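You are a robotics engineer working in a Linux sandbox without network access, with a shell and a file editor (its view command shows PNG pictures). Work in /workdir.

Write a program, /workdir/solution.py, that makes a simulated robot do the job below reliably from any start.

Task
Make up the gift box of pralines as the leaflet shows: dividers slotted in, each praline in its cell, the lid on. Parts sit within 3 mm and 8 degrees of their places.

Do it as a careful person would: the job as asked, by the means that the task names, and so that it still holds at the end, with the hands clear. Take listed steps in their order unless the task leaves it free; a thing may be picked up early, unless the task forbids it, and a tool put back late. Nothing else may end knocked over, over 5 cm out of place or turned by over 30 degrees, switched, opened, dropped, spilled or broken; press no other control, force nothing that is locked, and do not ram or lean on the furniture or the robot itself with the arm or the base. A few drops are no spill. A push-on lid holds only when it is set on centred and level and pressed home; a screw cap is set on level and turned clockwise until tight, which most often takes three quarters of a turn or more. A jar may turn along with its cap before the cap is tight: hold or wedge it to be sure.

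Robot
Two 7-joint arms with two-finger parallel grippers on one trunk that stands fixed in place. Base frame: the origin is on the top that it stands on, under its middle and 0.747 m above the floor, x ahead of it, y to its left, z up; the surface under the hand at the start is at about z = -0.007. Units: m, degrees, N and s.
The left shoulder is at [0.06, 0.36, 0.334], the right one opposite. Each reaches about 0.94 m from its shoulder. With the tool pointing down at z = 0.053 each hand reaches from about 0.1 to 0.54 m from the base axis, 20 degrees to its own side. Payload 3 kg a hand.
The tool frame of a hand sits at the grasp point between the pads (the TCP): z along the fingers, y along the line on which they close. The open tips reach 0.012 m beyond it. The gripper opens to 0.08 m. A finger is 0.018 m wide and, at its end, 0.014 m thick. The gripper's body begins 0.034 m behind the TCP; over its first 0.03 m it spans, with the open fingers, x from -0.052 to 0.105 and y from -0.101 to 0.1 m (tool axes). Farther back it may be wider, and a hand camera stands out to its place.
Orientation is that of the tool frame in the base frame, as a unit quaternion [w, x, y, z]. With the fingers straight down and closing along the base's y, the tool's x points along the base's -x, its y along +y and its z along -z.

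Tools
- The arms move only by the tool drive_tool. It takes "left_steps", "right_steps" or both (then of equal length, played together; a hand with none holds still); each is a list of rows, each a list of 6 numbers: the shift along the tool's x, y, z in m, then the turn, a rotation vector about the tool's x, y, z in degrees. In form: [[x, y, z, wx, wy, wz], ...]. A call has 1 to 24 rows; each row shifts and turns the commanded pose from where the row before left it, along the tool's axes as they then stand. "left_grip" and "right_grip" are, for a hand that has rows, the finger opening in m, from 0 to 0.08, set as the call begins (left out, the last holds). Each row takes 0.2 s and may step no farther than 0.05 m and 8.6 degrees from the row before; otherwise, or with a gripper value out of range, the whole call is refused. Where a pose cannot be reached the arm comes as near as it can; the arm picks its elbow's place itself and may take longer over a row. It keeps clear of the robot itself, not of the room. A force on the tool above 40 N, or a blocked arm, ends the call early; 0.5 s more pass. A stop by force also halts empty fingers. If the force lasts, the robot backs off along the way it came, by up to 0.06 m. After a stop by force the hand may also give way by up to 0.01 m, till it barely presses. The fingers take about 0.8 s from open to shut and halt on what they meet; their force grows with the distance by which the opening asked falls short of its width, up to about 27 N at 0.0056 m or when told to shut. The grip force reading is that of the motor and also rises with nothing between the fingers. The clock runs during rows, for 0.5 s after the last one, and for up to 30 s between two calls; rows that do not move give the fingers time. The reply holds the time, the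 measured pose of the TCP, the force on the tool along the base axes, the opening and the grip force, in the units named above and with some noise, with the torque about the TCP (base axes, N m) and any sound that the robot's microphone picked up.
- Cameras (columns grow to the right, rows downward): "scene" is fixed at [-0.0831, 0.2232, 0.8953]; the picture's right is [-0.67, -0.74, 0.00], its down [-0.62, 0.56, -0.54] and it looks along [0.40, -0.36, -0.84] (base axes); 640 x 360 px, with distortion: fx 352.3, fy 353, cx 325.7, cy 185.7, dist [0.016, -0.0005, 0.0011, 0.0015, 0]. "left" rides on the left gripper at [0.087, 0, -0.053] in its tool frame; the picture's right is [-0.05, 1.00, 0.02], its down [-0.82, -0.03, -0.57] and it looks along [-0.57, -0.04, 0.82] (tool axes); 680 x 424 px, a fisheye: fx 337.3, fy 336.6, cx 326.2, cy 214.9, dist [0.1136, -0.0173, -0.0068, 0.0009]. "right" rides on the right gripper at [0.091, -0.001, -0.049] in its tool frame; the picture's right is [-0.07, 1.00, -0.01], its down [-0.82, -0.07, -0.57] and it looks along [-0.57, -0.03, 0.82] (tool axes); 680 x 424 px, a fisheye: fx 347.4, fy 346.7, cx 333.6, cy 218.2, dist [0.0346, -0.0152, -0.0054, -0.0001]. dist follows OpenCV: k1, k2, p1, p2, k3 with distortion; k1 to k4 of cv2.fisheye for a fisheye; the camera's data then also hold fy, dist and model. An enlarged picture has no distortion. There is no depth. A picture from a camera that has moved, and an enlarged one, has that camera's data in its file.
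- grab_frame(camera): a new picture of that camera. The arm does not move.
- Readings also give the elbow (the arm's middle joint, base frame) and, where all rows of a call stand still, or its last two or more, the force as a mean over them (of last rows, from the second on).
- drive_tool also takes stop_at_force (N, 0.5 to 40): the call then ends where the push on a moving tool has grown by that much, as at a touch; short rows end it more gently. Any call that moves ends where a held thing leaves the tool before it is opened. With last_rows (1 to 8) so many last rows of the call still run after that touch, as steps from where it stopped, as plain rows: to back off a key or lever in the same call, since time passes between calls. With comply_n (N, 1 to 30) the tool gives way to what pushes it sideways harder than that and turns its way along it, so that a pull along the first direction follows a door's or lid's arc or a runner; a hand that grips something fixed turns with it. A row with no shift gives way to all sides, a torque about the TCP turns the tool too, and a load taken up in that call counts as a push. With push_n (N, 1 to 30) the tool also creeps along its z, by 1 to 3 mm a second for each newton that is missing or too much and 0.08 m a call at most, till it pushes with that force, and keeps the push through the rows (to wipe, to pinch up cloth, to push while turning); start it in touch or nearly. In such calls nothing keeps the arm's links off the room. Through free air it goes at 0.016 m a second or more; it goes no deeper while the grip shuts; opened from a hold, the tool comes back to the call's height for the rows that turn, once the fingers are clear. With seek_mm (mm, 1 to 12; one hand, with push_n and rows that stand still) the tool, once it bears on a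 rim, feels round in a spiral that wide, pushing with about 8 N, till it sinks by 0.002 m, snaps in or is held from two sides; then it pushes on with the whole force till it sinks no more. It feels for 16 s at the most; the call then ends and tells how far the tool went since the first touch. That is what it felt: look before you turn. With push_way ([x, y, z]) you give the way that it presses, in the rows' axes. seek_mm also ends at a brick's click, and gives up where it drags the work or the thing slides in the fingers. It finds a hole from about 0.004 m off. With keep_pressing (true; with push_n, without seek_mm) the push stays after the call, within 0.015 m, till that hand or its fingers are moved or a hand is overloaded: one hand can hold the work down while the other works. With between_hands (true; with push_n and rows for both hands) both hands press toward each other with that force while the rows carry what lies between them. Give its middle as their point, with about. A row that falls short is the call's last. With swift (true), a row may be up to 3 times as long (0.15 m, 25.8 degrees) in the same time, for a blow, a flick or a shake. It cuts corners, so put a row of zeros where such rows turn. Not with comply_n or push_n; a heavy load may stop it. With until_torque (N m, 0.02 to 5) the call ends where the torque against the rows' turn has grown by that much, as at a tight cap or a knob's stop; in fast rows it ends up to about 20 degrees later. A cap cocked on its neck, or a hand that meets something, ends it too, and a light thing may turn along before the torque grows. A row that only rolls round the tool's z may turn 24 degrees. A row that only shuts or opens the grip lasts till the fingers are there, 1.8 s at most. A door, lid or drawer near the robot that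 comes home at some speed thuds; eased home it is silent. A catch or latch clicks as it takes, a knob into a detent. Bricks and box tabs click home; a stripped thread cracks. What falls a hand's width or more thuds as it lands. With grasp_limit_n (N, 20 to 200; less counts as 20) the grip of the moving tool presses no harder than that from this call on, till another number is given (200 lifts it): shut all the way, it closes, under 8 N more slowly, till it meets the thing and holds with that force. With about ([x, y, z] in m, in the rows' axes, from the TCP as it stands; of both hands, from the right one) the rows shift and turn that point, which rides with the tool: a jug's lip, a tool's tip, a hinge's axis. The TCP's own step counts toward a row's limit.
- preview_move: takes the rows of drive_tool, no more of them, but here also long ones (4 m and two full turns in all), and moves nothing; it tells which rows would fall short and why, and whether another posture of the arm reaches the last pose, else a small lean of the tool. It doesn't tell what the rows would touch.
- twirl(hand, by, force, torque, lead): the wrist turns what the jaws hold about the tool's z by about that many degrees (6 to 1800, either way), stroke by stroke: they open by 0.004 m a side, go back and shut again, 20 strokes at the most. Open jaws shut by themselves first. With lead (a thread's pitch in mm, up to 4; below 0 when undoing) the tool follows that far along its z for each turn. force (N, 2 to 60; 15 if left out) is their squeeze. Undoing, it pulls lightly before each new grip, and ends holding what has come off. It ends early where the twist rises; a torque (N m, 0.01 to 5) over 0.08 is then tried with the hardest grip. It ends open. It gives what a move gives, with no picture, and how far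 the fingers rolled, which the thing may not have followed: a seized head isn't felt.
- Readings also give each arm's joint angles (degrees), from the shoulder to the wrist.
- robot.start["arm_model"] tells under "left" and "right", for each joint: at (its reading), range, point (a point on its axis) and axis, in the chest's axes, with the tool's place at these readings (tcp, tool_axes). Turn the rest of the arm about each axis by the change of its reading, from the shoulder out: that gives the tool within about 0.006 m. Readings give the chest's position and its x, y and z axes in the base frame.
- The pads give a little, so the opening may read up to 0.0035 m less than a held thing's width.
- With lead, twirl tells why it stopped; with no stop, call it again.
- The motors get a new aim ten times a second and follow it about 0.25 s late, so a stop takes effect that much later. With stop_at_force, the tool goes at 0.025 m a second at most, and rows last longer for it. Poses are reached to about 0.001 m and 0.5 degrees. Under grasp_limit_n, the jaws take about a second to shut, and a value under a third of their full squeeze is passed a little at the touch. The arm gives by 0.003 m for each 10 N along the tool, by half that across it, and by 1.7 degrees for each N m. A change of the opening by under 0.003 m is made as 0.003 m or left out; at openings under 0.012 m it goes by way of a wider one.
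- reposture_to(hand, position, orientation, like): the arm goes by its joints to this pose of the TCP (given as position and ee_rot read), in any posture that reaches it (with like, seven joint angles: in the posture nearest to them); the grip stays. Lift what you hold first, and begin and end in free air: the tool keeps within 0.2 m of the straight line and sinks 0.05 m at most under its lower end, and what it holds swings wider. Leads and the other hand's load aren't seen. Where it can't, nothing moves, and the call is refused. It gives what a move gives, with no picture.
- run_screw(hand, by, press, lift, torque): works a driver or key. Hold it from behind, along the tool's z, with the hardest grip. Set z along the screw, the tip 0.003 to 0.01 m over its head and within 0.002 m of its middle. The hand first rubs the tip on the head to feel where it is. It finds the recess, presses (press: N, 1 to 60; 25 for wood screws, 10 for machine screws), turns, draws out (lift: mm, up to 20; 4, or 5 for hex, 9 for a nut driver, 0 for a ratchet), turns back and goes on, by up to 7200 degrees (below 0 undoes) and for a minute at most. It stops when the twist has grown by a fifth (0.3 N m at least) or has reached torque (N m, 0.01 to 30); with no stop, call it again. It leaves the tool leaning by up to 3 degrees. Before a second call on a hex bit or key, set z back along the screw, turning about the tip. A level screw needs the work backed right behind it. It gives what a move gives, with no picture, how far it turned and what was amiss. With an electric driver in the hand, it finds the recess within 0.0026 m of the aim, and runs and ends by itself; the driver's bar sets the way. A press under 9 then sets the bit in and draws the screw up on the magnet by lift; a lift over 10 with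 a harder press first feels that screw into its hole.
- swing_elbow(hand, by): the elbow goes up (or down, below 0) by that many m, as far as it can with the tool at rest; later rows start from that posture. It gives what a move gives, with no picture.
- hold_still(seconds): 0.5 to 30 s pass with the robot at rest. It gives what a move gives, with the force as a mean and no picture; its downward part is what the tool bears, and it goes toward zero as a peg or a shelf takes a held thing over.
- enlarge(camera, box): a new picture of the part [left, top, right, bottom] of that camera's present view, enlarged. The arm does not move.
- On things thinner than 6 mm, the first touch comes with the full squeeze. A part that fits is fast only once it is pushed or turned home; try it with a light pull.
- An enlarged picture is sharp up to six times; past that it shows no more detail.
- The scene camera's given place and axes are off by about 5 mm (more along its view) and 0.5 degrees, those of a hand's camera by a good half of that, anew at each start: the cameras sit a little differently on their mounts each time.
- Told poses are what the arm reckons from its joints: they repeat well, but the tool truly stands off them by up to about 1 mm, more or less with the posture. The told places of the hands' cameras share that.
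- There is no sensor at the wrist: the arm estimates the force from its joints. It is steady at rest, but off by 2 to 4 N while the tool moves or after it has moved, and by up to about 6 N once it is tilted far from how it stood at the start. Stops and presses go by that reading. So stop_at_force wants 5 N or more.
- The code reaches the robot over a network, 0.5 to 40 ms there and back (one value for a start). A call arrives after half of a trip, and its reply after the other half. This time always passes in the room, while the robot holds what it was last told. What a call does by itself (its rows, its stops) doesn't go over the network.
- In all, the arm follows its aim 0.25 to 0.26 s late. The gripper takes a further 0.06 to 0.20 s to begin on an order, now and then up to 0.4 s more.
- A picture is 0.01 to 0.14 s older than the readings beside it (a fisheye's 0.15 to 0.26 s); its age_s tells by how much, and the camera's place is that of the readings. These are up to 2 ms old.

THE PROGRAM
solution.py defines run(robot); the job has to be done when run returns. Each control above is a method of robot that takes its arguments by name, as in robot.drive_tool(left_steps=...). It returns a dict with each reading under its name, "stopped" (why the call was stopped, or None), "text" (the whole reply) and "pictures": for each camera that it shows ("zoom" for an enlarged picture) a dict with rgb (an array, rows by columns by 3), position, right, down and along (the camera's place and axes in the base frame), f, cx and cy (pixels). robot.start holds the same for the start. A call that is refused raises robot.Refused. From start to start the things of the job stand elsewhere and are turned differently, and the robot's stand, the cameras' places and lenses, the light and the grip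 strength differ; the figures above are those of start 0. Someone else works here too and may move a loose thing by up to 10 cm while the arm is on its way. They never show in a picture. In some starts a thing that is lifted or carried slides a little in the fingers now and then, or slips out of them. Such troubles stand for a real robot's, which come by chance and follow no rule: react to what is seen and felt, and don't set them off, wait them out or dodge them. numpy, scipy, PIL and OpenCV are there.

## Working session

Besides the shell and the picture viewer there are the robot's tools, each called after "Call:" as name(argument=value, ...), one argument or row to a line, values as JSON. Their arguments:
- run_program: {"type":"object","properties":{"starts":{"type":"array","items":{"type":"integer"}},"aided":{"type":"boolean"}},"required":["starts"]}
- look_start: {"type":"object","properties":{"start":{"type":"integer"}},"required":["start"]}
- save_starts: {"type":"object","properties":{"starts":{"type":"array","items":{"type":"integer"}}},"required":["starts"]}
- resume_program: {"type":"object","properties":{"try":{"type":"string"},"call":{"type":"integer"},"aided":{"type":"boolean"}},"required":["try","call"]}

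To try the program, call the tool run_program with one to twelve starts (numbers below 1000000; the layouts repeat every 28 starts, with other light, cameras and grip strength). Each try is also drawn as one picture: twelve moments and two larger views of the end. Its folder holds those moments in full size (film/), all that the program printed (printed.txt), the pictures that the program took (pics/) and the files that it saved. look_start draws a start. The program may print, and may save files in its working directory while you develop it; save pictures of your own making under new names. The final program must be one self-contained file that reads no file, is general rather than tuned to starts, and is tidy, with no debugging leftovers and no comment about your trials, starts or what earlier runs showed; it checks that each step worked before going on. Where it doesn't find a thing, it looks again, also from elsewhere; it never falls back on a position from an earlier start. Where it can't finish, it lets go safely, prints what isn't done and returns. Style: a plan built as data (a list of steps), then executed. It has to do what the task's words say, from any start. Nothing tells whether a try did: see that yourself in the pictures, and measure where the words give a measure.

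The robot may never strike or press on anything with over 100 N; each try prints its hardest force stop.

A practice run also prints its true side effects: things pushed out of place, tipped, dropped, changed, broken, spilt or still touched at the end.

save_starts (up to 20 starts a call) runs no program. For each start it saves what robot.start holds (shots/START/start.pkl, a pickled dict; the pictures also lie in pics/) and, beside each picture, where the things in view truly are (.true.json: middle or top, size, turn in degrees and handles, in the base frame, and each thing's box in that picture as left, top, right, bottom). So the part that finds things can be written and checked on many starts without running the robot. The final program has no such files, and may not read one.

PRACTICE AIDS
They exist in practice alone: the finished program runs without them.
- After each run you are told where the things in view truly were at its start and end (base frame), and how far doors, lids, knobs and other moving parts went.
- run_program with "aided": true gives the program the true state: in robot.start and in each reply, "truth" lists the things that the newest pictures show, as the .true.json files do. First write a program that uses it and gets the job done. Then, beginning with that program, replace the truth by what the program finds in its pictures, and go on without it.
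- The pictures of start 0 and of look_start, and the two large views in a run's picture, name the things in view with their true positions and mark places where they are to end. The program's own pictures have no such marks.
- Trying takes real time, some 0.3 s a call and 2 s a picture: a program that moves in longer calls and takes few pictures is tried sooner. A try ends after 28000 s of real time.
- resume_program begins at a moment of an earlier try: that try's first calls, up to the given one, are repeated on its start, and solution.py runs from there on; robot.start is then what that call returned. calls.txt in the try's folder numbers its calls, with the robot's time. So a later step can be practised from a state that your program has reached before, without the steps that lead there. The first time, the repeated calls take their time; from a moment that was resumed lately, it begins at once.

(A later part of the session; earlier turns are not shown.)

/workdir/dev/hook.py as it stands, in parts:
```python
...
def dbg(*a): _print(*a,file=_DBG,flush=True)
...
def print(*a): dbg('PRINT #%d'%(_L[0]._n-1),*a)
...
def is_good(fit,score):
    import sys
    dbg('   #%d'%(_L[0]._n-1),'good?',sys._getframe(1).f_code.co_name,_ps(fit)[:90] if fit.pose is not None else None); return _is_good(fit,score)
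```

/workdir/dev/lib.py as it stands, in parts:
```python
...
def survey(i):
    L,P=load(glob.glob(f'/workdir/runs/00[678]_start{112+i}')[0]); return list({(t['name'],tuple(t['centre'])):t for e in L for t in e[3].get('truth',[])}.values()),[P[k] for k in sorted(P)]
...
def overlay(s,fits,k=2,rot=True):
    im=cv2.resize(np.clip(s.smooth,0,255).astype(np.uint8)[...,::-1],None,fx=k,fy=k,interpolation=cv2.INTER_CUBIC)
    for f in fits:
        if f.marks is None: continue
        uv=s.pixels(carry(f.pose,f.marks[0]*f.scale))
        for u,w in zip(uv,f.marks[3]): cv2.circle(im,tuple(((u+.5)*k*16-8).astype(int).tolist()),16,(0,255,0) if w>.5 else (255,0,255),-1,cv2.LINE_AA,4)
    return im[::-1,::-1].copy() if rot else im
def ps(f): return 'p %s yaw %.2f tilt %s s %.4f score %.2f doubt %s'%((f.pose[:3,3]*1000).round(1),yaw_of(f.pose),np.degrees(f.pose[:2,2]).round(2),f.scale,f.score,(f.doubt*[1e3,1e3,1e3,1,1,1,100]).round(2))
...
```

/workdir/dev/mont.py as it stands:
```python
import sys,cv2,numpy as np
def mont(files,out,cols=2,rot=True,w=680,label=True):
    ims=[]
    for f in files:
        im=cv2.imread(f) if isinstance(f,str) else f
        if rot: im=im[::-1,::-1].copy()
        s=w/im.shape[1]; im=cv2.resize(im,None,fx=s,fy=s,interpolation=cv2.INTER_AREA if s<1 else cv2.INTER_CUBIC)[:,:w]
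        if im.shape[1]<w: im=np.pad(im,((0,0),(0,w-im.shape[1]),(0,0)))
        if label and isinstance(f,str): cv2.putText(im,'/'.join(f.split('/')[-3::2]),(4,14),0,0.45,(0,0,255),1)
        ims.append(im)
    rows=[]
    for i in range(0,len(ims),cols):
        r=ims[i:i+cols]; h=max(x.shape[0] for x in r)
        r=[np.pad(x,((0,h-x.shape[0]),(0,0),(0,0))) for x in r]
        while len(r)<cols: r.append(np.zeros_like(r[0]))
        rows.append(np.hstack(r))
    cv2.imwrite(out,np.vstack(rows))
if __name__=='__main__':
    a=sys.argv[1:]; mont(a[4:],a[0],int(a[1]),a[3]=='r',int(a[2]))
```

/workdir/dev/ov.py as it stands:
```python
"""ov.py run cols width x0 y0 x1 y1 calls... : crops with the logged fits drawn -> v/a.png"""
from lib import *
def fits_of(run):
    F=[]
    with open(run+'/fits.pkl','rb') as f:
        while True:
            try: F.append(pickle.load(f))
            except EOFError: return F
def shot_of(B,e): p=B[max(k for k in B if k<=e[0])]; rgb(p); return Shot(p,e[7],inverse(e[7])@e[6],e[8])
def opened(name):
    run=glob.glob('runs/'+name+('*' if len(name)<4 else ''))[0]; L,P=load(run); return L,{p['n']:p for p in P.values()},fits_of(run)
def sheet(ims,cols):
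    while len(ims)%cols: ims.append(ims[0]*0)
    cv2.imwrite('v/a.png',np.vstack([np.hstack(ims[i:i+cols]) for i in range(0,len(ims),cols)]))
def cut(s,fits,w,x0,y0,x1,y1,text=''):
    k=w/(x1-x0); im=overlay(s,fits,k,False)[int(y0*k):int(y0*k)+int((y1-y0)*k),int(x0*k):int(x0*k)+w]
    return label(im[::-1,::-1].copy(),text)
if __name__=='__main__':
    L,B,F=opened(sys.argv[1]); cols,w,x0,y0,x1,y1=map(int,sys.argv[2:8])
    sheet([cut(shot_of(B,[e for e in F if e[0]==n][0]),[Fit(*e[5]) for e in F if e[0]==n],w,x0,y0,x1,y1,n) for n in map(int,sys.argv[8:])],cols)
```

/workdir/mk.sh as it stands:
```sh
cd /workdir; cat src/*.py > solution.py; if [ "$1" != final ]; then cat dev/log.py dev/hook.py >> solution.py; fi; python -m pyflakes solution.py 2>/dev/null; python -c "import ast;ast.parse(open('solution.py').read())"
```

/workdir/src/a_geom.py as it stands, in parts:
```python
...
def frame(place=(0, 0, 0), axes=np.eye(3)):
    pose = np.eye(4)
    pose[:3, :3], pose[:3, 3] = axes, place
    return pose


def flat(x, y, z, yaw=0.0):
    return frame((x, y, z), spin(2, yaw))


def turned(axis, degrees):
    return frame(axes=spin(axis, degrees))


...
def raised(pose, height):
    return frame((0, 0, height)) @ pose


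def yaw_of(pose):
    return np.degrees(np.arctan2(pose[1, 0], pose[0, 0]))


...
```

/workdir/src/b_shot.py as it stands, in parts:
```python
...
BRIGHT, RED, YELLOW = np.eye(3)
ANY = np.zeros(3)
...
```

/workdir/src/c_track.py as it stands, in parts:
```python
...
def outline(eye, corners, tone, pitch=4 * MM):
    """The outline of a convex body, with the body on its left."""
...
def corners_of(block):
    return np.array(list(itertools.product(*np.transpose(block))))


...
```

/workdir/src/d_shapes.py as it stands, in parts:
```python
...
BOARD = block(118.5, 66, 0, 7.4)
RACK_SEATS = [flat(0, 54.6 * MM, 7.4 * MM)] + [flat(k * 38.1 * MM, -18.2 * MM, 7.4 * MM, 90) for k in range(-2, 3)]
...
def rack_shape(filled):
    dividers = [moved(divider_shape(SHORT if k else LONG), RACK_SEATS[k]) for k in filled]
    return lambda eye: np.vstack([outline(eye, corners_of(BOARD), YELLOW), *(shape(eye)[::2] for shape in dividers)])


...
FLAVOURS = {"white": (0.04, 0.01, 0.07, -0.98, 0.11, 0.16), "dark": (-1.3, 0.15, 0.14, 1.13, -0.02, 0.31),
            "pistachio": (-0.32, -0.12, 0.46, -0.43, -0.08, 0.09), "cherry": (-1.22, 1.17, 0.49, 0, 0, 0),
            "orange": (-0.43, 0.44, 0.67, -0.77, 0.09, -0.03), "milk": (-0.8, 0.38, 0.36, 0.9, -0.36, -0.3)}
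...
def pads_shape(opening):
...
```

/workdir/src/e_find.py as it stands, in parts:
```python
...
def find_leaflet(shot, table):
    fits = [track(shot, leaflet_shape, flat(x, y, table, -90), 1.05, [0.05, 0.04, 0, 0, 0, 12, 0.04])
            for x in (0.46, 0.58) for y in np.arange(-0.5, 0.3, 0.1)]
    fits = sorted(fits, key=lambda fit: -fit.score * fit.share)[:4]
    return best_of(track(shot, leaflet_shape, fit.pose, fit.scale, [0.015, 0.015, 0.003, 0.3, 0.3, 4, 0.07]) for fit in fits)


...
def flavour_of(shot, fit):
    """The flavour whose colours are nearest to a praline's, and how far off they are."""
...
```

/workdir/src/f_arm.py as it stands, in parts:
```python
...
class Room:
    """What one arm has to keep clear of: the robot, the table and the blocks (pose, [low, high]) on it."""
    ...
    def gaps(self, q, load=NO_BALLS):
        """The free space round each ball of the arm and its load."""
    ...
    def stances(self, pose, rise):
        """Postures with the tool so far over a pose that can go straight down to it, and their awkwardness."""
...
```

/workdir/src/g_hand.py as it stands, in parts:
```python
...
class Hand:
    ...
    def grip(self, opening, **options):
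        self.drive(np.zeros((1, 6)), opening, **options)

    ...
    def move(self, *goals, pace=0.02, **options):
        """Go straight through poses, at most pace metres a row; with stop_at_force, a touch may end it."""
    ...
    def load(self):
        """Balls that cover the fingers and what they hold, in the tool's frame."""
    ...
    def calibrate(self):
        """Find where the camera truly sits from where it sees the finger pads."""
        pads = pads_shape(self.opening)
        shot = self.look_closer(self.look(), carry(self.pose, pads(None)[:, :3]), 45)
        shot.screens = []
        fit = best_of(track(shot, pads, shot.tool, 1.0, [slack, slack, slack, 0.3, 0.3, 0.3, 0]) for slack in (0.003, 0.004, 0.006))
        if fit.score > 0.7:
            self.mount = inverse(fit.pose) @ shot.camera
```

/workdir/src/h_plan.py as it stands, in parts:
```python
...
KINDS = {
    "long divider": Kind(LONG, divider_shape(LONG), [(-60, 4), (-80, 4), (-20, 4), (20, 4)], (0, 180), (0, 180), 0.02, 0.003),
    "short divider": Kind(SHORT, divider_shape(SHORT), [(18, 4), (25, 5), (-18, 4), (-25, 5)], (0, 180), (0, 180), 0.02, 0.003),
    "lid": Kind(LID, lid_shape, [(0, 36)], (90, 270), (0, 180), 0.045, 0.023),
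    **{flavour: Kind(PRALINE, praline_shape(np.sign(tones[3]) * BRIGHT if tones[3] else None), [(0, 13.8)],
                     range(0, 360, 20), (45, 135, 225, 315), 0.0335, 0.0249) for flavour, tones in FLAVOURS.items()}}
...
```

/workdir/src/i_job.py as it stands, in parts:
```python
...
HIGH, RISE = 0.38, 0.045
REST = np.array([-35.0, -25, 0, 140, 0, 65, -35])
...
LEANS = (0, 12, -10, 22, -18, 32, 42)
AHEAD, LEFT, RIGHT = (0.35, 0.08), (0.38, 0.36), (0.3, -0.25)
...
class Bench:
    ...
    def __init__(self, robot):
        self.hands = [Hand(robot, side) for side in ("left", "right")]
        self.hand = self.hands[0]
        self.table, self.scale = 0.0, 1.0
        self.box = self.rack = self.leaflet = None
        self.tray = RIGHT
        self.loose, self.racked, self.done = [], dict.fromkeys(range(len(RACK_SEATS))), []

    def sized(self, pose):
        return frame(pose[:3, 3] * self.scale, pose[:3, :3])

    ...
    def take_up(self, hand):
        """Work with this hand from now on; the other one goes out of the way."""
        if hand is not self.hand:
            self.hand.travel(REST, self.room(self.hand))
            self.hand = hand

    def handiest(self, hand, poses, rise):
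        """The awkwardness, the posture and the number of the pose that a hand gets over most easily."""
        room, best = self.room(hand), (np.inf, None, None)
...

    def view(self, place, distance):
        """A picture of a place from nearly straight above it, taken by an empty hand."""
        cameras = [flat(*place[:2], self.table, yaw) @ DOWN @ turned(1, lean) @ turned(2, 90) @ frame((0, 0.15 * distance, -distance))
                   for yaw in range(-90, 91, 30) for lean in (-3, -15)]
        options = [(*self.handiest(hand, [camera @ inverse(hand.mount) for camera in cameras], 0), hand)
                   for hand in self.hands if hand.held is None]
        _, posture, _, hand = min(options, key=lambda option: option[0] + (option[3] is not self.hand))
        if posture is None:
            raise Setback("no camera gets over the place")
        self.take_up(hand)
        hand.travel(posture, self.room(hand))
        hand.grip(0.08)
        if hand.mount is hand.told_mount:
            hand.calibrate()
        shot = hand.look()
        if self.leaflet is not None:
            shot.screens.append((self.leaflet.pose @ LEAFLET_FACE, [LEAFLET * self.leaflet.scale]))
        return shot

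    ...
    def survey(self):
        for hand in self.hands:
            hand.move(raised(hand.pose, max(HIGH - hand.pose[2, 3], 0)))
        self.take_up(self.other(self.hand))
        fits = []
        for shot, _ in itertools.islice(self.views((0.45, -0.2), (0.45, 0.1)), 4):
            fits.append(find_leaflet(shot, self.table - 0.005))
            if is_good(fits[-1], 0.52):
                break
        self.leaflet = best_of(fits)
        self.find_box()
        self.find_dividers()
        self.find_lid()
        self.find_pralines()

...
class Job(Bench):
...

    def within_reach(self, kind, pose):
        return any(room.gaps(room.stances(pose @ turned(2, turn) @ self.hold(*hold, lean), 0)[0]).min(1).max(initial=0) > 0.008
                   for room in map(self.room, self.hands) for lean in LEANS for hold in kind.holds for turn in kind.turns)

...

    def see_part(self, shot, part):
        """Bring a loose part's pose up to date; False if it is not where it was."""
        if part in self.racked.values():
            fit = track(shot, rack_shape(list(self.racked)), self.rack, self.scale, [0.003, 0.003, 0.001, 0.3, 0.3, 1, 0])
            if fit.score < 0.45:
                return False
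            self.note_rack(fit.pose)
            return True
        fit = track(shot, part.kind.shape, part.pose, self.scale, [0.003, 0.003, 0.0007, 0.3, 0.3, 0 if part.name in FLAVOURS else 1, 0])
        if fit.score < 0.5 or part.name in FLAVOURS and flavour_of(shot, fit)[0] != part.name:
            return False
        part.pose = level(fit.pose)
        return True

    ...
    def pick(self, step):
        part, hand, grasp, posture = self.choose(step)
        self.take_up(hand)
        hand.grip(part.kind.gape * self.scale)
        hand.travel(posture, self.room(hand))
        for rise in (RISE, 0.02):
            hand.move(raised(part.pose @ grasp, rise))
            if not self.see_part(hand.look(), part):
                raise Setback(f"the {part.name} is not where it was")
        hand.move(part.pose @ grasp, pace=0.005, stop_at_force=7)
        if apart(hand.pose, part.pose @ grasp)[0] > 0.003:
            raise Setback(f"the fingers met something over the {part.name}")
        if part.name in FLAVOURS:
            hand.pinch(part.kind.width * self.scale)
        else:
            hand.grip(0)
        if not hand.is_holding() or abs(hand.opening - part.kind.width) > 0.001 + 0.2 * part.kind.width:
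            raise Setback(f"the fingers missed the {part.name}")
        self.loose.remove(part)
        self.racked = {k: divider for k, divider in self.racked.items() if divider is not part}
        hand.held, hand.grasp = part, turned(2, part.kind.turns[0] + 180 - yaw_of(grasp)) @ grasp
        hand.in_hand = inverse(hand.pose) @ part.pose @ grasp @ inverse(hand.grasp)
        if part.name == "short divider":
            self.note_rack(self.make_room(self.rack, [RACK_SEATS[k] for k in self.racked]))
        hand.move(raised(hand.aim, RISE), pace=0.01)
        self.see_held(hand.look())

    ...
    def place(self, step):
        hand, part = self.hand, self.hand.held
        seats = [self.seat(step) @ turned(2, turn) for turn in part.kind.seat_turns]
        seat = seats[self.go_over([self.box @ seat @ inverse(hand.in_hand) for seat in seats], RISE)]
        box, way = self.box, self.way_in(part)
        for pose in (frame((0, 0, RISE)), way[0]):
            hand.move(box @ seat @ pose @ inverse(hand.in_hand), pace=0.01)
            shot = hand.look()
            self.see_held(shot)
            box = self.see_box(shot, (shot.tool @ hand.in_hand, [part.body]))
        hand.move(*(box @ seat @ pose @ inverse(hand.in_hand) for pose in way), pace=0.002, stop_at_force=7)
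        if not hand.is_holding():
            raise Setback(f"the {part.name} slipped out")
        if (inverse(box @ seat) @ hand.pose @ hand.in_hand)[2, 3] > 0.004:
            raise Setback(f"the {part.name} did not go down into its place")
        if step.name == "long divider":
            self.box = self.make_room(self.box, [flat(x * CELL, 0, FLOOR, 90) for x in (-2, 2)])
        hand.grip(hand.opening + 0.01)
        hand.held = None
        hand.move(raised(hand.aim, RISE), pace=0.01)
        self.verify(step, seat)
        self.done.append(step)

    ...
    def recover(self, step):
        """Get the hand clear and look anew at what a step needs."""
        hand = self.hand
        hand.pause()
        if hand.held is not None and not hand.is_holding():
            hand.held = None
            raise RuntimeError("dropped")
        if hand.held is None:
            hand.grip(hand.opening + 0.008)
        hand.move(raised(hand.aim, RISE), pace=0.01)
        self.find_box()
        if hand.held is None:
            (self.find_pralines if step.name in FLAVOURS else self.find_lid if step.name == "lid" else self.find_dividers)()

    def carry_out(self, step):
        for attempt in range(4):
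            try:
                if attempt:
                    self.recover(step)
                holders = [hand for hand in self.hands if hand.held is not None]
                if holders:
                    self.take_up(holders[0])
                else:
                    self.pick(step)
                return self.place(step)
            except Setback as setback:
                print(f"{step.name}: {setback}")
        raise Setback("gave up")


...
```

View /workdir/v/a.png

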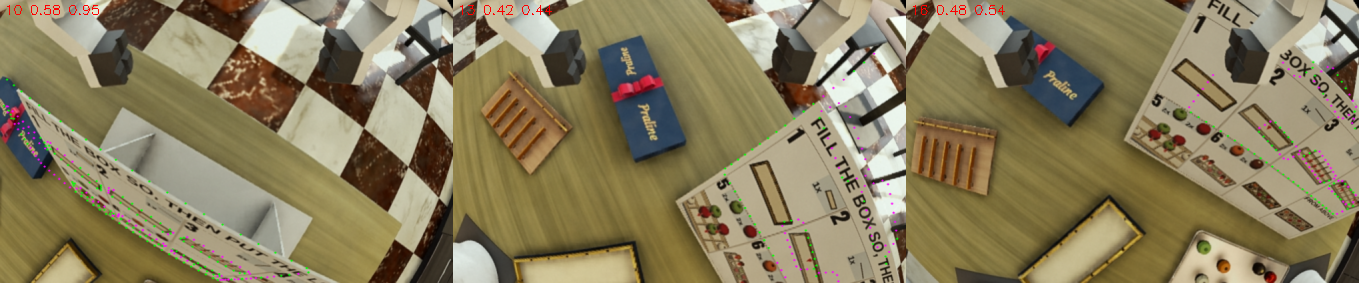

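```bash
cd /workdir; cat > dev/t_a.py <<'E'
from lib import *
import json
LY=pickle.load(open('dev/layouts.pkl','rb'))
out=[]
for i in range(28):
    T=[t for t in survey(i)[0] if 'leaflet' in t['name']]
    l=LY[i]['leaflet']; out.append('%d:%.2f,%.2f,%d%s'%(i,l[0,3],l[1,3],yaw_of(l),'(%d %.2f)'%(T[0]['yaw'],max(T[0]['size'])) if T else ''))
print(' '.join(out))
S=pickle.load(open('shots/13/start.pkl','rb')); print(S['left_position'],S['right_position'],[ (pickle.load(open('shots/%d/start.pkl'%i,'rb'))['left_position']) for i in (1,2,3,4,11)])
ims=[cv2.resize(cv2.imread(glob.glob('shots/%d/pics/*scene.png'%i)[0]),(426,240),interpolation=cv2.INTER_AREA) for i in (13,11,5)]
cv2.imwrite('v/a.png',np.hstack(ims))
E
python dev/t_a.py
```

```text
0:0.58,-0.34,-78 1:0.53,0.03,-90 2:0.45,-0.15,-93 3:0.51,-0.17,-84 4:0.49,-0.10,-90 5:0.55,-0.18,-77 6:0.51,-0.28,-69 7:0.54,-0.20,-99 8:0.48,-0.12,-99 9:0.52,-0.22,-88 10:0.52,-0.07,-99 11:0.54,-0.03,-101 12:0.52,-0.09,-87 13:0.49,-0.02,-121 14:0.53,-0.09,-96 15:0.48,-0.02,-89 16:0.49,-0.40,-91 17:0.53,-0.14,-83 18:0.55,-0.23,-86 19:0.51,-0.25,-99 20:0.51,-0.19,-77 21:0.54,-0.20,-91 22:0.50,-0.25,-107 23:0.57,-0.20,-76 24:0.55,-0.32,-86 25:0.50,-0.04,-89 26:0.53,-0.18,-87 27:0.52,-0.11,-99
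[0.5572, 0.4142, 0.248] [0.6496, -0.0775, 0.2521] [[0.4962, 0.4534, 0.2526], [0.583, 0.2596, 0.3305], [0.5496, -0.077, 0.2802], [0.5289, 0.4145, 0.2946], [0.5404, 0.3179, 0.2649]]
```

View /workdir/v/a.png

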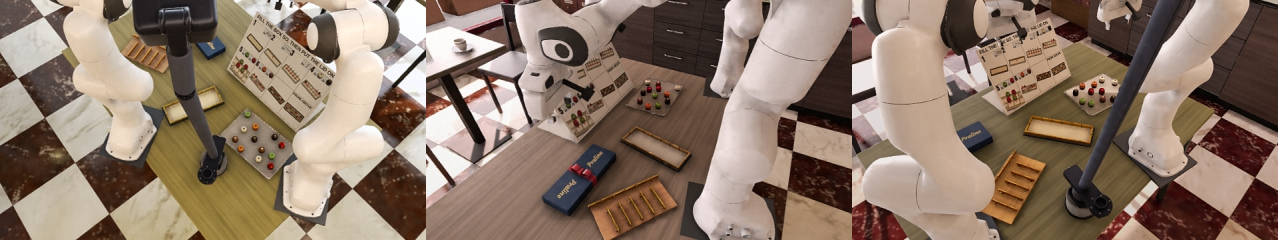

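```bash
cd /workdir; cat > dev/ed.py <<'E'
def sub(path, old, new):
    path='/workdir/'+path; s=open(path).read(); assert s.count(old)==1,(path,s.count(old),old); open(path,'w').write(s.replace(old,new))
def span(path, first, after, new):
    path='/workdir/'+path; s=open(path).read(); a=s.index(first); b=s.index(after,a+1) if after else len(s); open(path,'w').write(s[:a]+new+s[b:])
E
cd dev; python - <<'E'
from ed import *
J='src/i_job.py'
sub(J,'''            self.hand = hand
''','''            self.hand = hand
        if hand.mount is hand.told_mount and hand.held is None:
            hand.calibrate()
''')
sub(J,'''        if hand.mount is hand.told_mount:
            hand.calibrate()
''','')
sub('src/g_hand.py','''        pads = pads_shape(self.opening)
''','''        self.grip(0.08)
        pads = pads_shape(self.opening)
''')
sub(J,'''    def view(self, place, distance):
        """A picture of a place from nearly straight above it, taken by an empty hand."""''','''    def view(self, place, distance, yaws=range(-90, 91, 30), leans=(-3, -15)):
        """A picture of a place, as a rule from nearly straight above it, taken by an empty hand."""''')
sub(J,'for yaw in range(-90, 91, 30) for lean in (-3, -15)]','for yaw in yaws for lean in leans]')
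span(J,'''        fits = []
        for shot, _ in itertools''','''        self.leaflet = best_of''','''        fits = []
        for y in (-0.17, -0.35, 0.02):
            fits.append(find_leaflet(self.view((0.72, y), 0.65, (0,), (-42, -48)), self.table - 0.005))
            if is_good(fits[-1], 0.6):
                break
''')
sub('src/e_find.py','''flat(x, y, table, -90), 1.05, [0.05, 0.04, 0, 0, 0, 12, 0.04])
            for x in (0.46, 0.58) for y in np.arange(-0.5, 0.3, 0.1)]''','''flat(0.52, y, table, yaw), 1.05, [0.04, 0.035, 0, 0, 0, 8, 0.04])
            for yaw in (-70, -90, -115) for y in np.arange(-0.45, 0.2, 0.08)]''')
sub('src/d_shapes.py','outline(eye, corners_of(BOARD), YELLOW)','outline(eye, corners_of(BOARD), ANY)')
span(J,'    def within_reach','    def see_part','''    def leeway(self, pose):
        """The most room, up to what is enough, that a hand can have as it holds a short divider at a pose."""
        kind, best = KINDS["short divider"], 0
        rooms = [Room(hand.side, REST, self.table, []) for hand in self.hands]
        for lean, hold, turn, room in itertools.product(LEANS, kind.holds, kind.turns, rooms):
            if best < 0.012:
                best = room.gaps(room.stances(pose @ turned(2, turn) @ self.hold(*hold, lean), RISE)[0]).min(1).max(initial=best)
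        return min(best, 0.012)

    def make_room(self, name, carrier, seats):
        """Where the rack or the box stands too near the robot, draw it away, once, by the divider held in it."""
        def merit(shift):
            return min(self.leeway(carrier @ frame((shift, 0, 0)) @ self.sized(seat)) for seat in seats) - 0.05 * abs(shift)

        if name in self.drawn or not seats or merit(0) > 0.007:
            return carrier
        self.drawn.add(name)
        shift = frame(max((0.025, -0.025, 0.04, -0.04), key=merit) * carrier[:3, 0])
        self.hand.move(shift @ self.hand.aim, pace=0.003, stop_at_force=10)
        return shift @ carrier

''')
sub(J,'self.make_room(self.rack, [RACK_SEATS[k] for k in self.racked])','self.make_room("rack", self.rack, [RACK_SEATS[k] for k in (1, 5) if k in self.racked])')
sub(J,'self.make_room(self.box, [','self.make_room("box", self.box, [')
sub(J,"self.tray = RIGHT\n","self.tray, self.drawn = RIGHT, set()\n")
sub(J," or part.name in FLAVOURS and flavour_of(shot, fit)[0] != part.name:",":")
sub(J,'''            raise RuntimeError("dropped")''','''            self.dropped(step)''')
open('/workdir/dev/hook.py','a').write('''
class Skip(Exception): pass
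def _dropped(self,step):
    dbg('!! DROPPED',step.name,self.hand.pose[:3,3]); p=self.hand.pose[:3,3].copy(); self.hand.move(raised(self.hand.aim,RISE))
    self.view(p,.35); self.view(p+[0,.06,0],.22); raise Skip
Job.dropped=_dropped
_carry=Job.carry_out
def _carry_out(self,step):
    try: _carry(self,step)
    except Skip: pass
    except Setback:
        dbg('!! GAVE UP',step.name)
        if self.hand.held is not None: raise
Job.carry_out=_carry_out
''')
E
cd ..; sed -i 's/for attempt in range(4):/for attempt in range(3):/' src/i_job.py; sh mk.sh; python dev/replay.py 020_start0 | tail -3; tail -3 /tmp/replay/dbg.txt
```

```text
diverged at call 8 of 324: drive_tool
#3 survey  cpu 0
```

Call:
run_program(
  starts=[13,5],
  aided=true,
)

```text
start 13: the program ran to its end; ended at 79 s after 79 calls; force stops 0; side effects: none; picture: runs/025_start13/film.png
truly, at the start (base frame, m): long praline box middle [0.218, 0.16, 0.007], turned -48.0 degrees; long gold divider middle [0.465, 0.434, 0.012], turned -100.0 degrees; short gold divider middle [0.41, 0.519, 0.012], turned -100.0 degrees; short gold divider middle [0.403, 0.483, 0.012], turned -100.0 degrees; short gold divider middle [0.397, 0.446, 0.012], turned -100.0 degrees; short gold divider middle [0.39, 0.41, 0.012], turned -100.0 degrees; short gold divider middle [0.384, 0.374, 0.012], turned -100.0 degrees; dark praline middle [0.174, -0.203, 0.015], turned -36.0 degrees; white praline middle [0.063, -0.163, 0.015], turned 123.0 degrees; cherry praline middle [0.147, -0.237, 0.015], turned -123.0 degrees; pistachio praline middle [0.238, -0.074, 0.015], turned -16.0 degrees; milk praline middle [0.105, -0.166, 0.015], turned -7.0 degrees; orange praline middle [0.084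, -0.086, 0.015], turned -137.0 degrees; dark praline middle [0.14, -0.127, 0.015], turned -37.0 degrees; white praline middle [0.167, -0.075, 0.015], turned -155.0 degrees; cherry praline middle [0.049, -0.214, 0.015], turned 20.0 degrees
truly, at the end (base frame, m): long praline box middle [0.218, 0.16, 0.007], turned -48.0 degrees; long gold divider middle [0.465, 0.434, 0.012], turned -100.0 degrees; short gold divider middle [0.41, 0.519, 0.012], turned -100.0 degrees; short gold divider middle [0.403, 0.483, 0.012], turned -100.0 degrees; short gold divider middle [0.397, 0.446, 0.012], turned -100.0 degrees; short gold divider middle [0.39, 0.41, 0.012], turned -100.0 degrees; short gold divider middle [0.384, 0.374, 0.012], turned -100.0 degrees; dark praline middle [0.174, -0.203, 0.015], turned -36.0 degrees; white praline middle [0.063, -0.163, 0.015], turned 123.0 degrees; cherry praline middle [0.147, -0.237, 0.015], turned -123.0 degrees; pistachio praline middle [0.238, -0.074, 0.015], turned -16.0 degrees; milk praline middle [0.105, -0.166, 0.015], turned -7.0 degrees; orange praline middle [0.084, -0.086, 0.015], turned -137.0 degrees; dark praline middle [0.14, -0.127, 0.015], turned -37.0 degrees; white praline middle [0.167, -0.075, 0.015], turned -155.0 degrees; cherry praline middle [0.049, -0.214, 0.015], turned 20.0 degrees
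END: Setback('the lid was not found')

start 5: the program ran to its end; ended at 108 s after 89 calls; force stops 0; side effects: pb long is still touched; picture: runs/025_start5/film.png
truly, at the start (base frame, m): long praline box middle [0.308, -0.118, 0.003], turned -137.0 degrees; long gold divider middle [0.233, 0.187, 0.009], turned -57.0 degrees; short gold divider middle [0.126, 0.213, 0.008], turned -57.0 degrees; short gold divider middle [0.148, 0.179, 0.008], turned -57.0 degrees; short gold divider middle [0.17, 0.146, 0.008], turned -57.0 degrees; short gold divider middle [0.192, 0.113, 0.008], turned -57.0 degrees; short gold divider middle [0.214, 0.079, 0.008], turned -57.0 degrees; dark praline middle [0.33, -0.42, 0.011], turned 135.0 degrees; white praline middle [0.418, -0.506, 0.011], turned 94.0 degrees; cherry praline middle [0.427, -0.37, 0.011], turned 163.0 degrees; pistachio praline middle [0.394, -0.296, 0.011], turned -20.0 degrees; milk praline middle [0.363, -0.5, 0.011], turned -117.0 degrees; orange praline middle [0.482, -0.361, 0.011], turned 34.0 degrees; dark praline middle [0.46, -0.307, 0.011], turned -51.0 degrees; white praline middle [0.469, -0.469, 0.011], turned -34.0 degrees; cherry praline middle [0.402, -0.413, 0.011], turned 53.0 degrees
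truly, at the end (base frame, m): long praline box middle [0.31, -0.117, 0.003], turned -137.0 degrees; long gold divider middle [0.31, -0.116, 0.005], turned 43.0 degrees; short gold divider middle [0.126, 0.213, 0.008], turned -57.0 degrees; short gold divider middle [0.148, 0.179, 0.008], turned -57.0 degrees; short gold divider middle [0.17, 0.146, 0.008], turned -57.0 degrees; short gold divider middle [0.192, 0.113, 0.008], turned -57.0 degrees; short gold divider middle [0.214, 0.079, 0.008], turned -57.0 degrees; dark praline middle [0.33, -0.42, 0.011], turned 135.0 degrees; white praline middle [0.418, -0.506, 0.011], turned 94.0 degrees; cherry praline middle [0.427, -0.37, 0.011], turned 163.0 degrees; pistachio praline middle [0.394, -0.296, 0.011], turned -20.0 degrees; orange praline middle [0.482, -0.361, 0.011], turned 34.0 degrees; dark praline middle [0.46, -0.307, 0.011], turned -51.0 degrees; white praline middle [0.469, -0.469, 0.011], turned -34.0 degrees; cherry praline middle [0.402, -0.413, 0.011], turned 53.0 degrees; pistachio praline middle [0.361, -0.319, 0.011], turned -156.0 degrees
END: UFuncTypeError(<ufunc 'matmul'>, (dtype('float64'), dtype('<U3'), None))
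```

```bash
cd /workdir; for s in runs/025_*; do echo == $s; grep '!!\|good? survey' $s/dbg.txt | cut -c1-110;  done | head -c 3500
```

```text
== runs/025_start13
   #12 good? survey p [ 621.2 -507.1   -4.7] yaw -108.65 tilt [-0.03  0.05] s 0.9529 score 0.30 share 1.00 dou
   #15 good? survey p [470.5  92.9  -6.4] yaw -121.10 tilt [-0.02  0.1 ] s 0.8052 score 0.42 share 0.87 doubt 
   #19 good? survey p [ 501.6 -517.3   -6.1] yaw -58.14 tilt [-0.07 -0.04] s 0.8149 score 0.35 share 0.99 doub
!! #72 find_lid: the lid was not found
!! #72 survey: the lid was not found
== runs/025_start5
   #13 good? survey p [ 551.5 -179.1   -5. ] yaw -77.42 tilt [ 0.29 -0.08] s 1.0170 score 0.57 share 1.00 doub
   #16 good? survey p [ 550.4 -178.5   -5. ] yaw -77.46 tilt [-0.02  0.05] s 1.0128 score 0.62 share 1.00 doub
    if name=='make_room' and apart(r,a[0])[0]>.001: dbg('!! shifted %.3f'%apart(r,a[0])[0])
```

```bash
cd /workdir; sed -i 's/apart(r,a\[0\])/apart(r,a[1])/g' dev/hook.py; cat > dev/t_a.py <<'E'
from ov import *
ims=[]
for run,n in (('025_start13',12),('025_start5',13)):
    L,B,F=opened(run); s=shot(B[n]); f=find_leaflet(s,-.005); ims.append(overlay(s,[f],1))
sheet(ims,2)
E
python dev/t_a.py
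```

```text
(no output)
```

View /workdir/v/a.png

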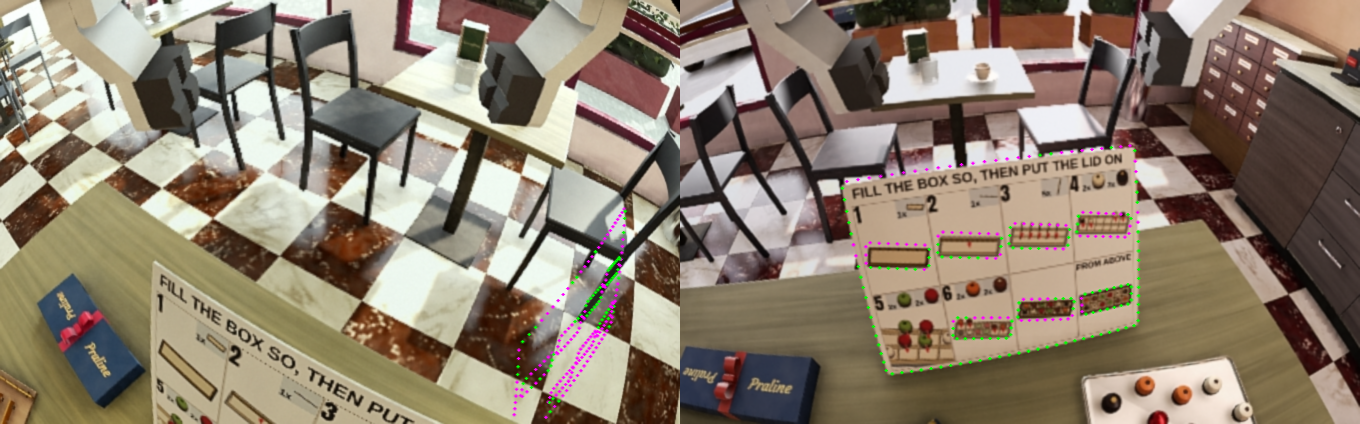

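```bash
cd /workdir/dev; python - <<'E'
from ed import *
sub('src/e_find.py','''flat(0.52, y, table, yaw), 1.05, [0.04, 0.035, 0, 0, 0, 8, 0.04])
            for yaw in (-70, -90, -115) for y in np.arange(-0.45, 0.2, 0.08)]''','''flat(x, y, table, yaw), 1.05, [0.04, 0.04, 0, 0, 0, 9, 0.04])
            for x in (0.38, 0.52) for y in np.arange(-0.42, 0.15, 0.09) for yaw in (-72, -93, -115)]''')
sub('src/i_job.py','self.view((0.72, y), 0.65, (0,), (-42, -48))','self.view((0.56, y), 0.58, (0,), (-28, -33))')
sub('src/i_job.py','is_good(fits[-1], 0.6)','is_good(fits[-1], 0.53)')
E
cd ..; cat > dev/t_a.py <<'E'
from ov import *
for run,ns in (('025_start13',(12,15,19)),('024_start13',(13,16))):
    L,B,F=opened(run)
    for n in ns: t=time.time(); s=shot(B[n]); f=find_leaflet(s,-.005); print(n,ps(f)[:80],round(f.share,2),round(time.time()-t))
E
python dev/t_a.py; sh mk.sh
```

```text
12 p [ 620.6 -512.3   -4.7] yaw -108.38 tilt [-0.05  0.06] s 0.9575 score 0.31 doub 1.0 4
15 p [ 321.6 -103.8   -5. ] yaw -120.74 tilt [ 0.12 -0.03] s 1.0893 score 0.88 doub 0.31 3
19 p [ 594.1 -414.2   -5. ] yaw -120.56 tilt [-0.06 -0.06] s 0.9077 score 0.33 doub 0.95 4
13 p [430.5  60.6  -5.2] yaw -120.30 tilt [ 0.02 -0.01] s 0.9511 score 0.30 doubt [ 0.9 4
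16 p [ 328.1 -111.1   -5. ] yaw -120.34 tilt [-0.04  0.35] s 1.0627 score 0.66 doub 0.86 3
```

Call:
run_program(
  starts=[13,5,9,18],
  aided=true,
)

```text
start 13: the program ran to its end; ended at 899 s after 740 calls; force stops 0; side effects: none; picture: runs/026_start13/film.png
truly, at the start (base frame, m): long praline box middle [0.218, 0.16, 0.007], turned -48.0 degrees; long gold divider middle [0.465, 0.434, 0.012], turned -100.0 degrees; short gold divider middle [0.41, 0.519, 0.012], turned -100.0 degrees; short gold divider middle [0.403, 0.483, 0.012], turned -100.0 degrees; short gold divider middle [0.397, 0.446, 0.012], turned -100.0 degrees; short gold divider middle [0.39, 0.41, 0.012], turned -100.0 degrees; short gold divider middle [0.384, 0.374, 0.012], turned -100.0 degrees; dark praline middle [0.174, -0.203, 0.015], turned -36.0 degrees; white praline middle [0.063, -0.163, 0.015], turned 123.0 degrees; cherry praline middle [0.147, -0.237, 0.015], turned -123.0 degrees; pistachio praline middle [0.238, -0.074, 0.015], turned -16.0 degrees; milk praline middle [0.105, -0.166, 0.015], turned -7.0 degrees; orange praline middle [0.084, -0.086, 0.015], turned -137.0 degrees; dark praline middle [0.14, -0.127, 0.015], turned -37.0 degrees; white praline middle [0.167, -0.075, 0.015], turned -155.0 degrees; cherry praline middle [0.049, -0.214, 0.015], turned 20.0 degrees
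truly, at the end (base frame, m): long praline box middle [0.236, 0.141, 0.007], turned -48.0 degrees; long gold divider middle [0.236, 0.141, 0.009], turned 132.0 degrees; short gold divider middle [0.235, 0.141, 0.009], turned -48.0 degrees; short gold divider middle [0.288, 0.083, 0.009], turned 132.0 degrees; short gold divider middle [0.397, 0.446, 0.012], turned -100.0 degrees; short gold divider middle [0.262, 0.112, 0.009], turned 133.0 degrees; short gold divider middle [0.209, 0.169, 0.009], turned 132.0 degrees; dark praline middle [0.316, 0.082, 0.015], turned 12.0 degrees; white praline middle [0.287, 0.112, 0.015], turned 100.0 degrees; cherry praline middle [0.209, 0.143, 0.015], turned 123.0 degrees; pistachio praline middle [0.232, 0.114, 0.015], turned -15.0 degrees; milk praline middle [0.21, 0.197, 0.015], turned -30.0 degrees; orange praline middle [0.185, 0.227, 0.015], turned 130.0 degrees; dark praline middle [0.156, 0.201, 0.015], turned 150.0 degrees; white praline middle [0.181, 0.171, 0.015], turned -178.0 degrees; cherry praline middle [0.265, 0.14, 0.015], turned -82.0 degrees

start 5: the program ran to its end; ended at 787 s after 645 calls; force stops 0; side effects: pb praline2 broken; picture: runs/026_start5/film.png
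truly, at the start (base frame, m): long praline box middle [0.308, -0.118, 0.003], turned -137.0 degrees; long gold divider middle [0.233, 0.187, 0.009], turned -57.0 degrees; short gold divider middle [0.126, 0.213, 0.008], turned -57.0 degrees; short gold divider middle [0.148, 0.179, 0.008], turned -57.0 degrees; short gold divider middle [0.17, 0.146, 0.008], turned -57.0 degrees; short gold divider middle [0.192, 0.113, 0.008], turned -57.0 degrees; short gold divider middle [0.214, 0.079, 0.008], turned -57.0 degrees; dark praline middle [0.33, -0.42, 0.011], turned 135.0 degrees; white praline middle [0.418, -0.506, 0.011], turned 94.0 degrees; cherry praline middle [0.427, -0.37, 0.011], turned 163.0 degrees; pistachio praline middle [0.394, -0.296, 0.011], turned -20.0 degrees; milk praline middle [0.363, -0.5, 0.011], turned -117.0 degrees; orange praline middle [0.482, -0.361, 0.011], turned 34.0 degrees; dark praline middle [0.46, -0.307, 0.011], turned -51.0 degrees; white praline middle [0.469, -0.469, 0.011], turned -34.0 degrees; cherry praline middle [0.402, -0.413, 0.011], turned 53.0 degrees
truly, at the end (base frame, m): long praline box middle [0.309, -0.119, 0.003], turned -138.0 degrees; long gold divider middle [0.309, -0.119, 0.005], turned 42.0 degrees; short gold divider middle [0.371, -0.064, 0.004], turned -138.0 degrees; short gold divider middle [0.34, -0.091, 0.004], turned -138.0 degrees; short gold divider middle [0.309, -0.119, 0.004], turned -138.0 degrees; short gold divider middle [0.277, -0.148, 0.004], turned -139.0 degrees; short gold divider middle [0.246, -0.175, 0.004], turned 42.0 degrees; dark praline middle [0.243, -0.203, 0.011], turned 112.0 degrees; white praline middle [0.273, -0.176, 0.011], turned 129.0 degrees;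 cherry praline middle [0.428, -0.37, 0.011], turned 163.0 degrees; pistachio praline middle [0.276, -0.117, 0.011], turned -24.0 degrees; dark praline middle [0.373, -0.034, 0.011], turned -14.0 degrees; white praline middle [0.342, -0.066, 0.011], turned 53.0 degrees; cherry praline middle [0.313, -0.09, 0.011], turned 130.0 degrees; pistachio praline middle [0.341, -0.121, 0.011], turned -179.0 degrees; blue box lid middle [0.309, -0.118, 0.026], turned 41.0 degrees

start 9: the program ran to its end; ended at 689 s after 608 calls; force stops 0; side effects: none; picture: runs/026_start9/film.png
truly, at the start (base frame, m): long praline box middle [0.282, 0.018, 0.002], turned -170.0 degrees; long gold divider middle [0.328, 0.24, 0.007], turned -84.0 degrees; short gold divider middle [0.249, 0.31, 0.007], turned -84.0 degrees; short gold divider middle [0.253, 0.272, 0.007], turned -84.0 degrees; short gold divider middle [0.256, 0.233, 0.007], turned -84.0 degrees; short gold divider middle [0.26, 0.195, 0.007], turned -84.0 degrees; short gold divider middle [0.264, 0.157, 0.007], turned -84.0 degrees; dark praline middle [0.234, -0.144, 0.01], turned 165.0 degrees; white praline middle [0.344, -0.272, 0.01], turned 165.0 degrees; cherry praline middle [0.245, -0.328, 0.01], turned -41.0 degrees; pistachio praline middle [0.343, -0.324, 0.01], turned -162.0 degrees; milk praline middle [0.288, -0.32, 0.01], turned 61.0 degrees; orange praline middle [0.242, -0.277, 0.01], turned 104.0 degrees; dark praline middle [0.335, -0.147, 0.01], turned 96.0 degrees; white praline middle [0.283, -0.256, 0.01], turned 32.0 degrees; cherry praline middle [0.321, -0.231, 0.01], turned 16.0 degrees
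truly, at the end (base frame, m): long praline box middle [0.28, 0.016, 0.002], turned -169.0 degrees; long gold divider middle [0.28, 0.016, 0.004], turned 12.0 degrees; short gold divider middle [0.255, 0.302, 0.007], turned -85.0 degrees; short gold divider middle [0.375, -0.606, -0.006], turned -90.0 degrees; short gold divider middle [0.28, 0.016, 0.003], turned 11.0 degrees; short gold divider middle [0.24, 0.008, 0.003], turned 11.0 degrees; short gold divider middle [0.26, 0.094, -0.001], turned 95.0 degrees; white praline middle [0.339, 0.05, 0.01], turned 141.0 degrees; dark praline middle [0.378, 0.054, 0.01], turned 82.0 degrees; white praline middle [0.227, -0.013, 0.01], turned 28.0 degrees; blue box lid middle [0.28, 0.016, 0.024], turned -169.0 degrees; steel praline tray middle [0.282, -0.254, -0.003], turned -88.0 degrees; praline box leaflet middle [0.615, -0.218, 0.131], turned -89.0 degrees; divider rack middle [0.28, 0.227, -0.001], turned -85.0 degrees

start 18: the program ran to its end; ended at 853 s after 701 calls; force stops 0; side effects: pb praline10 broken; picture: runs/026_start18/film.png
truly, at the start (base frame, m): long praline box middle [0.181, -0.101, 0.001], turned -2.0 degrees; long gold divider middle [0.23, 0.172, 0.007], turned -88.0 degrees; short gold divider middle [0.155, 0.209, 0.007], turned -88.0 degrees; short gold divider middle [0.157, 0.17, 0.007], turned -88.0 degrees; short gold divider middle [0.158, 0.131, 0.007], turned -88.0 degrees; short gold divider middle [0.16, 0.092, 0.007], turned -88.0 degrees; dark praline middle [0.403, -0.231, 0.009], turned 1.0 degrees; white praline middle [0.331, -0.294, 0.009], turned -51.0 degrees; cherry praline middle [0.444, -0.403, 0.009], turned 36.0 degrees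; pistachio praline middle [0.35, -0.231, 0.009], turned -126.0 degrees; milk praline middle [0.465, -0.364, 0.009], turned 1.0 degrees; orange praline middle [0.372, -0.311, 0.009], turned -172.0 degrees; dark praline middle [0.451, -0.317, 0.009], turned 6.0 degrees; white praline middle [0.333, -0.348, 0.009], turned 3.0 degrees; cherry praline middle [0.414, -0.351, 0.009], turned 138.0 degrees; pistachio praline middle [0.316, -0.437, 0.009], turned 3.0 degrees
truly, at the end (base frame, m): long praline box middle [0.179, -0.107, 0.001], turned -2.0 degrees; long gold divider middle [0.178, -0.107, 0.003], turned -2.0 degrees; short gold divider middle [0.154, 0.247, 0.007], turned -88.0 degrees; short gold divider middle [0.138, -0.106, 0.003], turned 178.0 degrees; short gold divider middle [0.178, -0.107, 0.003], turned -2.0 degrees; short gold divider middle [0.219, -0.108, 0.003], turned -2.0 degrees; short gold divider middle [0.26, -0.11, 0.003], turned 178.0 degrees; dark praline middle [0.284, -0.09, 0.009], turned 24.0 degrees; white praline middle [0.121, -0.126, 0.009], turned -58.0 degrees; cherry praline middle [0.201, -0.087, 0.009], turned 159.0 degrees; pistachio praline middle [0.203, -0.125, 0.009], turned -143.0 degrees; orange praline middle [0.08, -0.084, 0.009], turned 100.0 degrees; dark praline middle [0.078, -0.121, 0.009], turned 80.0 degrees; white praline middle [0.244, -0.086, 0.009], turned -13.0 degrees; cherry praline middle [0.161, -0.127, 0.009], turned 131.0 degrees; pistachio praline middle [0.162, -0.085, 0.009], turned 135.0 degrees
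```

```bash
cd /workdir; for s in runs/026_*; do echo == $s; grep '!!\|good? survey' $s/dbg.txt | cut -c1-110;  done | head -c 3500
```

```text
== runs/026_start13
   #11 good? survey p [ 329.4 -102.9   -5. ] yaw -120.61 tilt [ 0.16 -0.13] s 1.0605 score 0.71 share 0.65 dou
!! shifted 0.025
!! #204 pick: the fingers missed the short divider
!! #224 pick: the short divider is not where it was
!! #274 choose: no hand reaches both a short divider and its place
!! #274 pick: no hand reaches both a short divider and its place
!! GAVE UP short divider
!! #398 pick: the pistachio is not where it was
!! #489 pick: no way was found for the left arm
!! #609 place: no way was found for the right arm
== runs/026_start18
   #13 good? survey p [ 541.  -235.3   -5. ] yaw -86.08 tilt [-0.04  0.09] s 1.0005 score 0.58 share 0.99 doub
!! #203 choose: no hand reaches both a short divider and its place
!! #203 pick: no hand reaches both a short divider and its place
!! #217 choose: no hand reaches both a short divider and its place
!! #217 pick: no hand reaches both a short divider and its place
!! #232 choose: no hand reaches both a short divider and its place
!! #232 pick: no hand reaches both a short divider and its place
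!! GAVE UP short divider
!! #479 pick: the orange is not where it was
!! #533 place: no way was found for the left arm
!! #580 pick: the fingers missed the milk
!! #600 pick: the milk is not where it was
== runs/026_start5
   #13 good? survey p [ 550.3 -179.    -5. ] yaw -77.34 tilt [-0.02  0.03] s 1.0116 score 0.61 share 0.98 doub
!! shifted 0.040
!! #116 place: the short divider did not go down into its place
!! #401 pick: the fingers missed the cherry
!! #422 pick: the cherry is not where it was
!! #468 pick: the cherry is not where it was
!! #490 pick: the cherry is not where it was
!! #513 pick: the cherry is not where it was
!! GAVE UP cherry
== runs/026_start9
   #12 good? survey p [ 515.  -220.6   -5. ] yaw -88.50 tilt [-0.1   0.11] s 1.0965 score 0.64 share 0.95 doub
!! #78 place: stopped (right hand): the held thing left the tool; the commanded pose is now the measured one
!! DROPPED short divider [0.2388 0.1029 0.0655]
!! #153 pick: the fingers missed the short divider
!! #176 pick: the fingers missed the short divider
!! #199 pick: the fingers missed the short divider
!! GAVE UP short divider
!! #207 pick: the fingers missed the short divider
!! #230 pick: the fingers missed the short divider
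!! #253 pick: the fingers missed the short divider
!! GAVE UP short divider
!! #313 pick: the dark is not where it was
```

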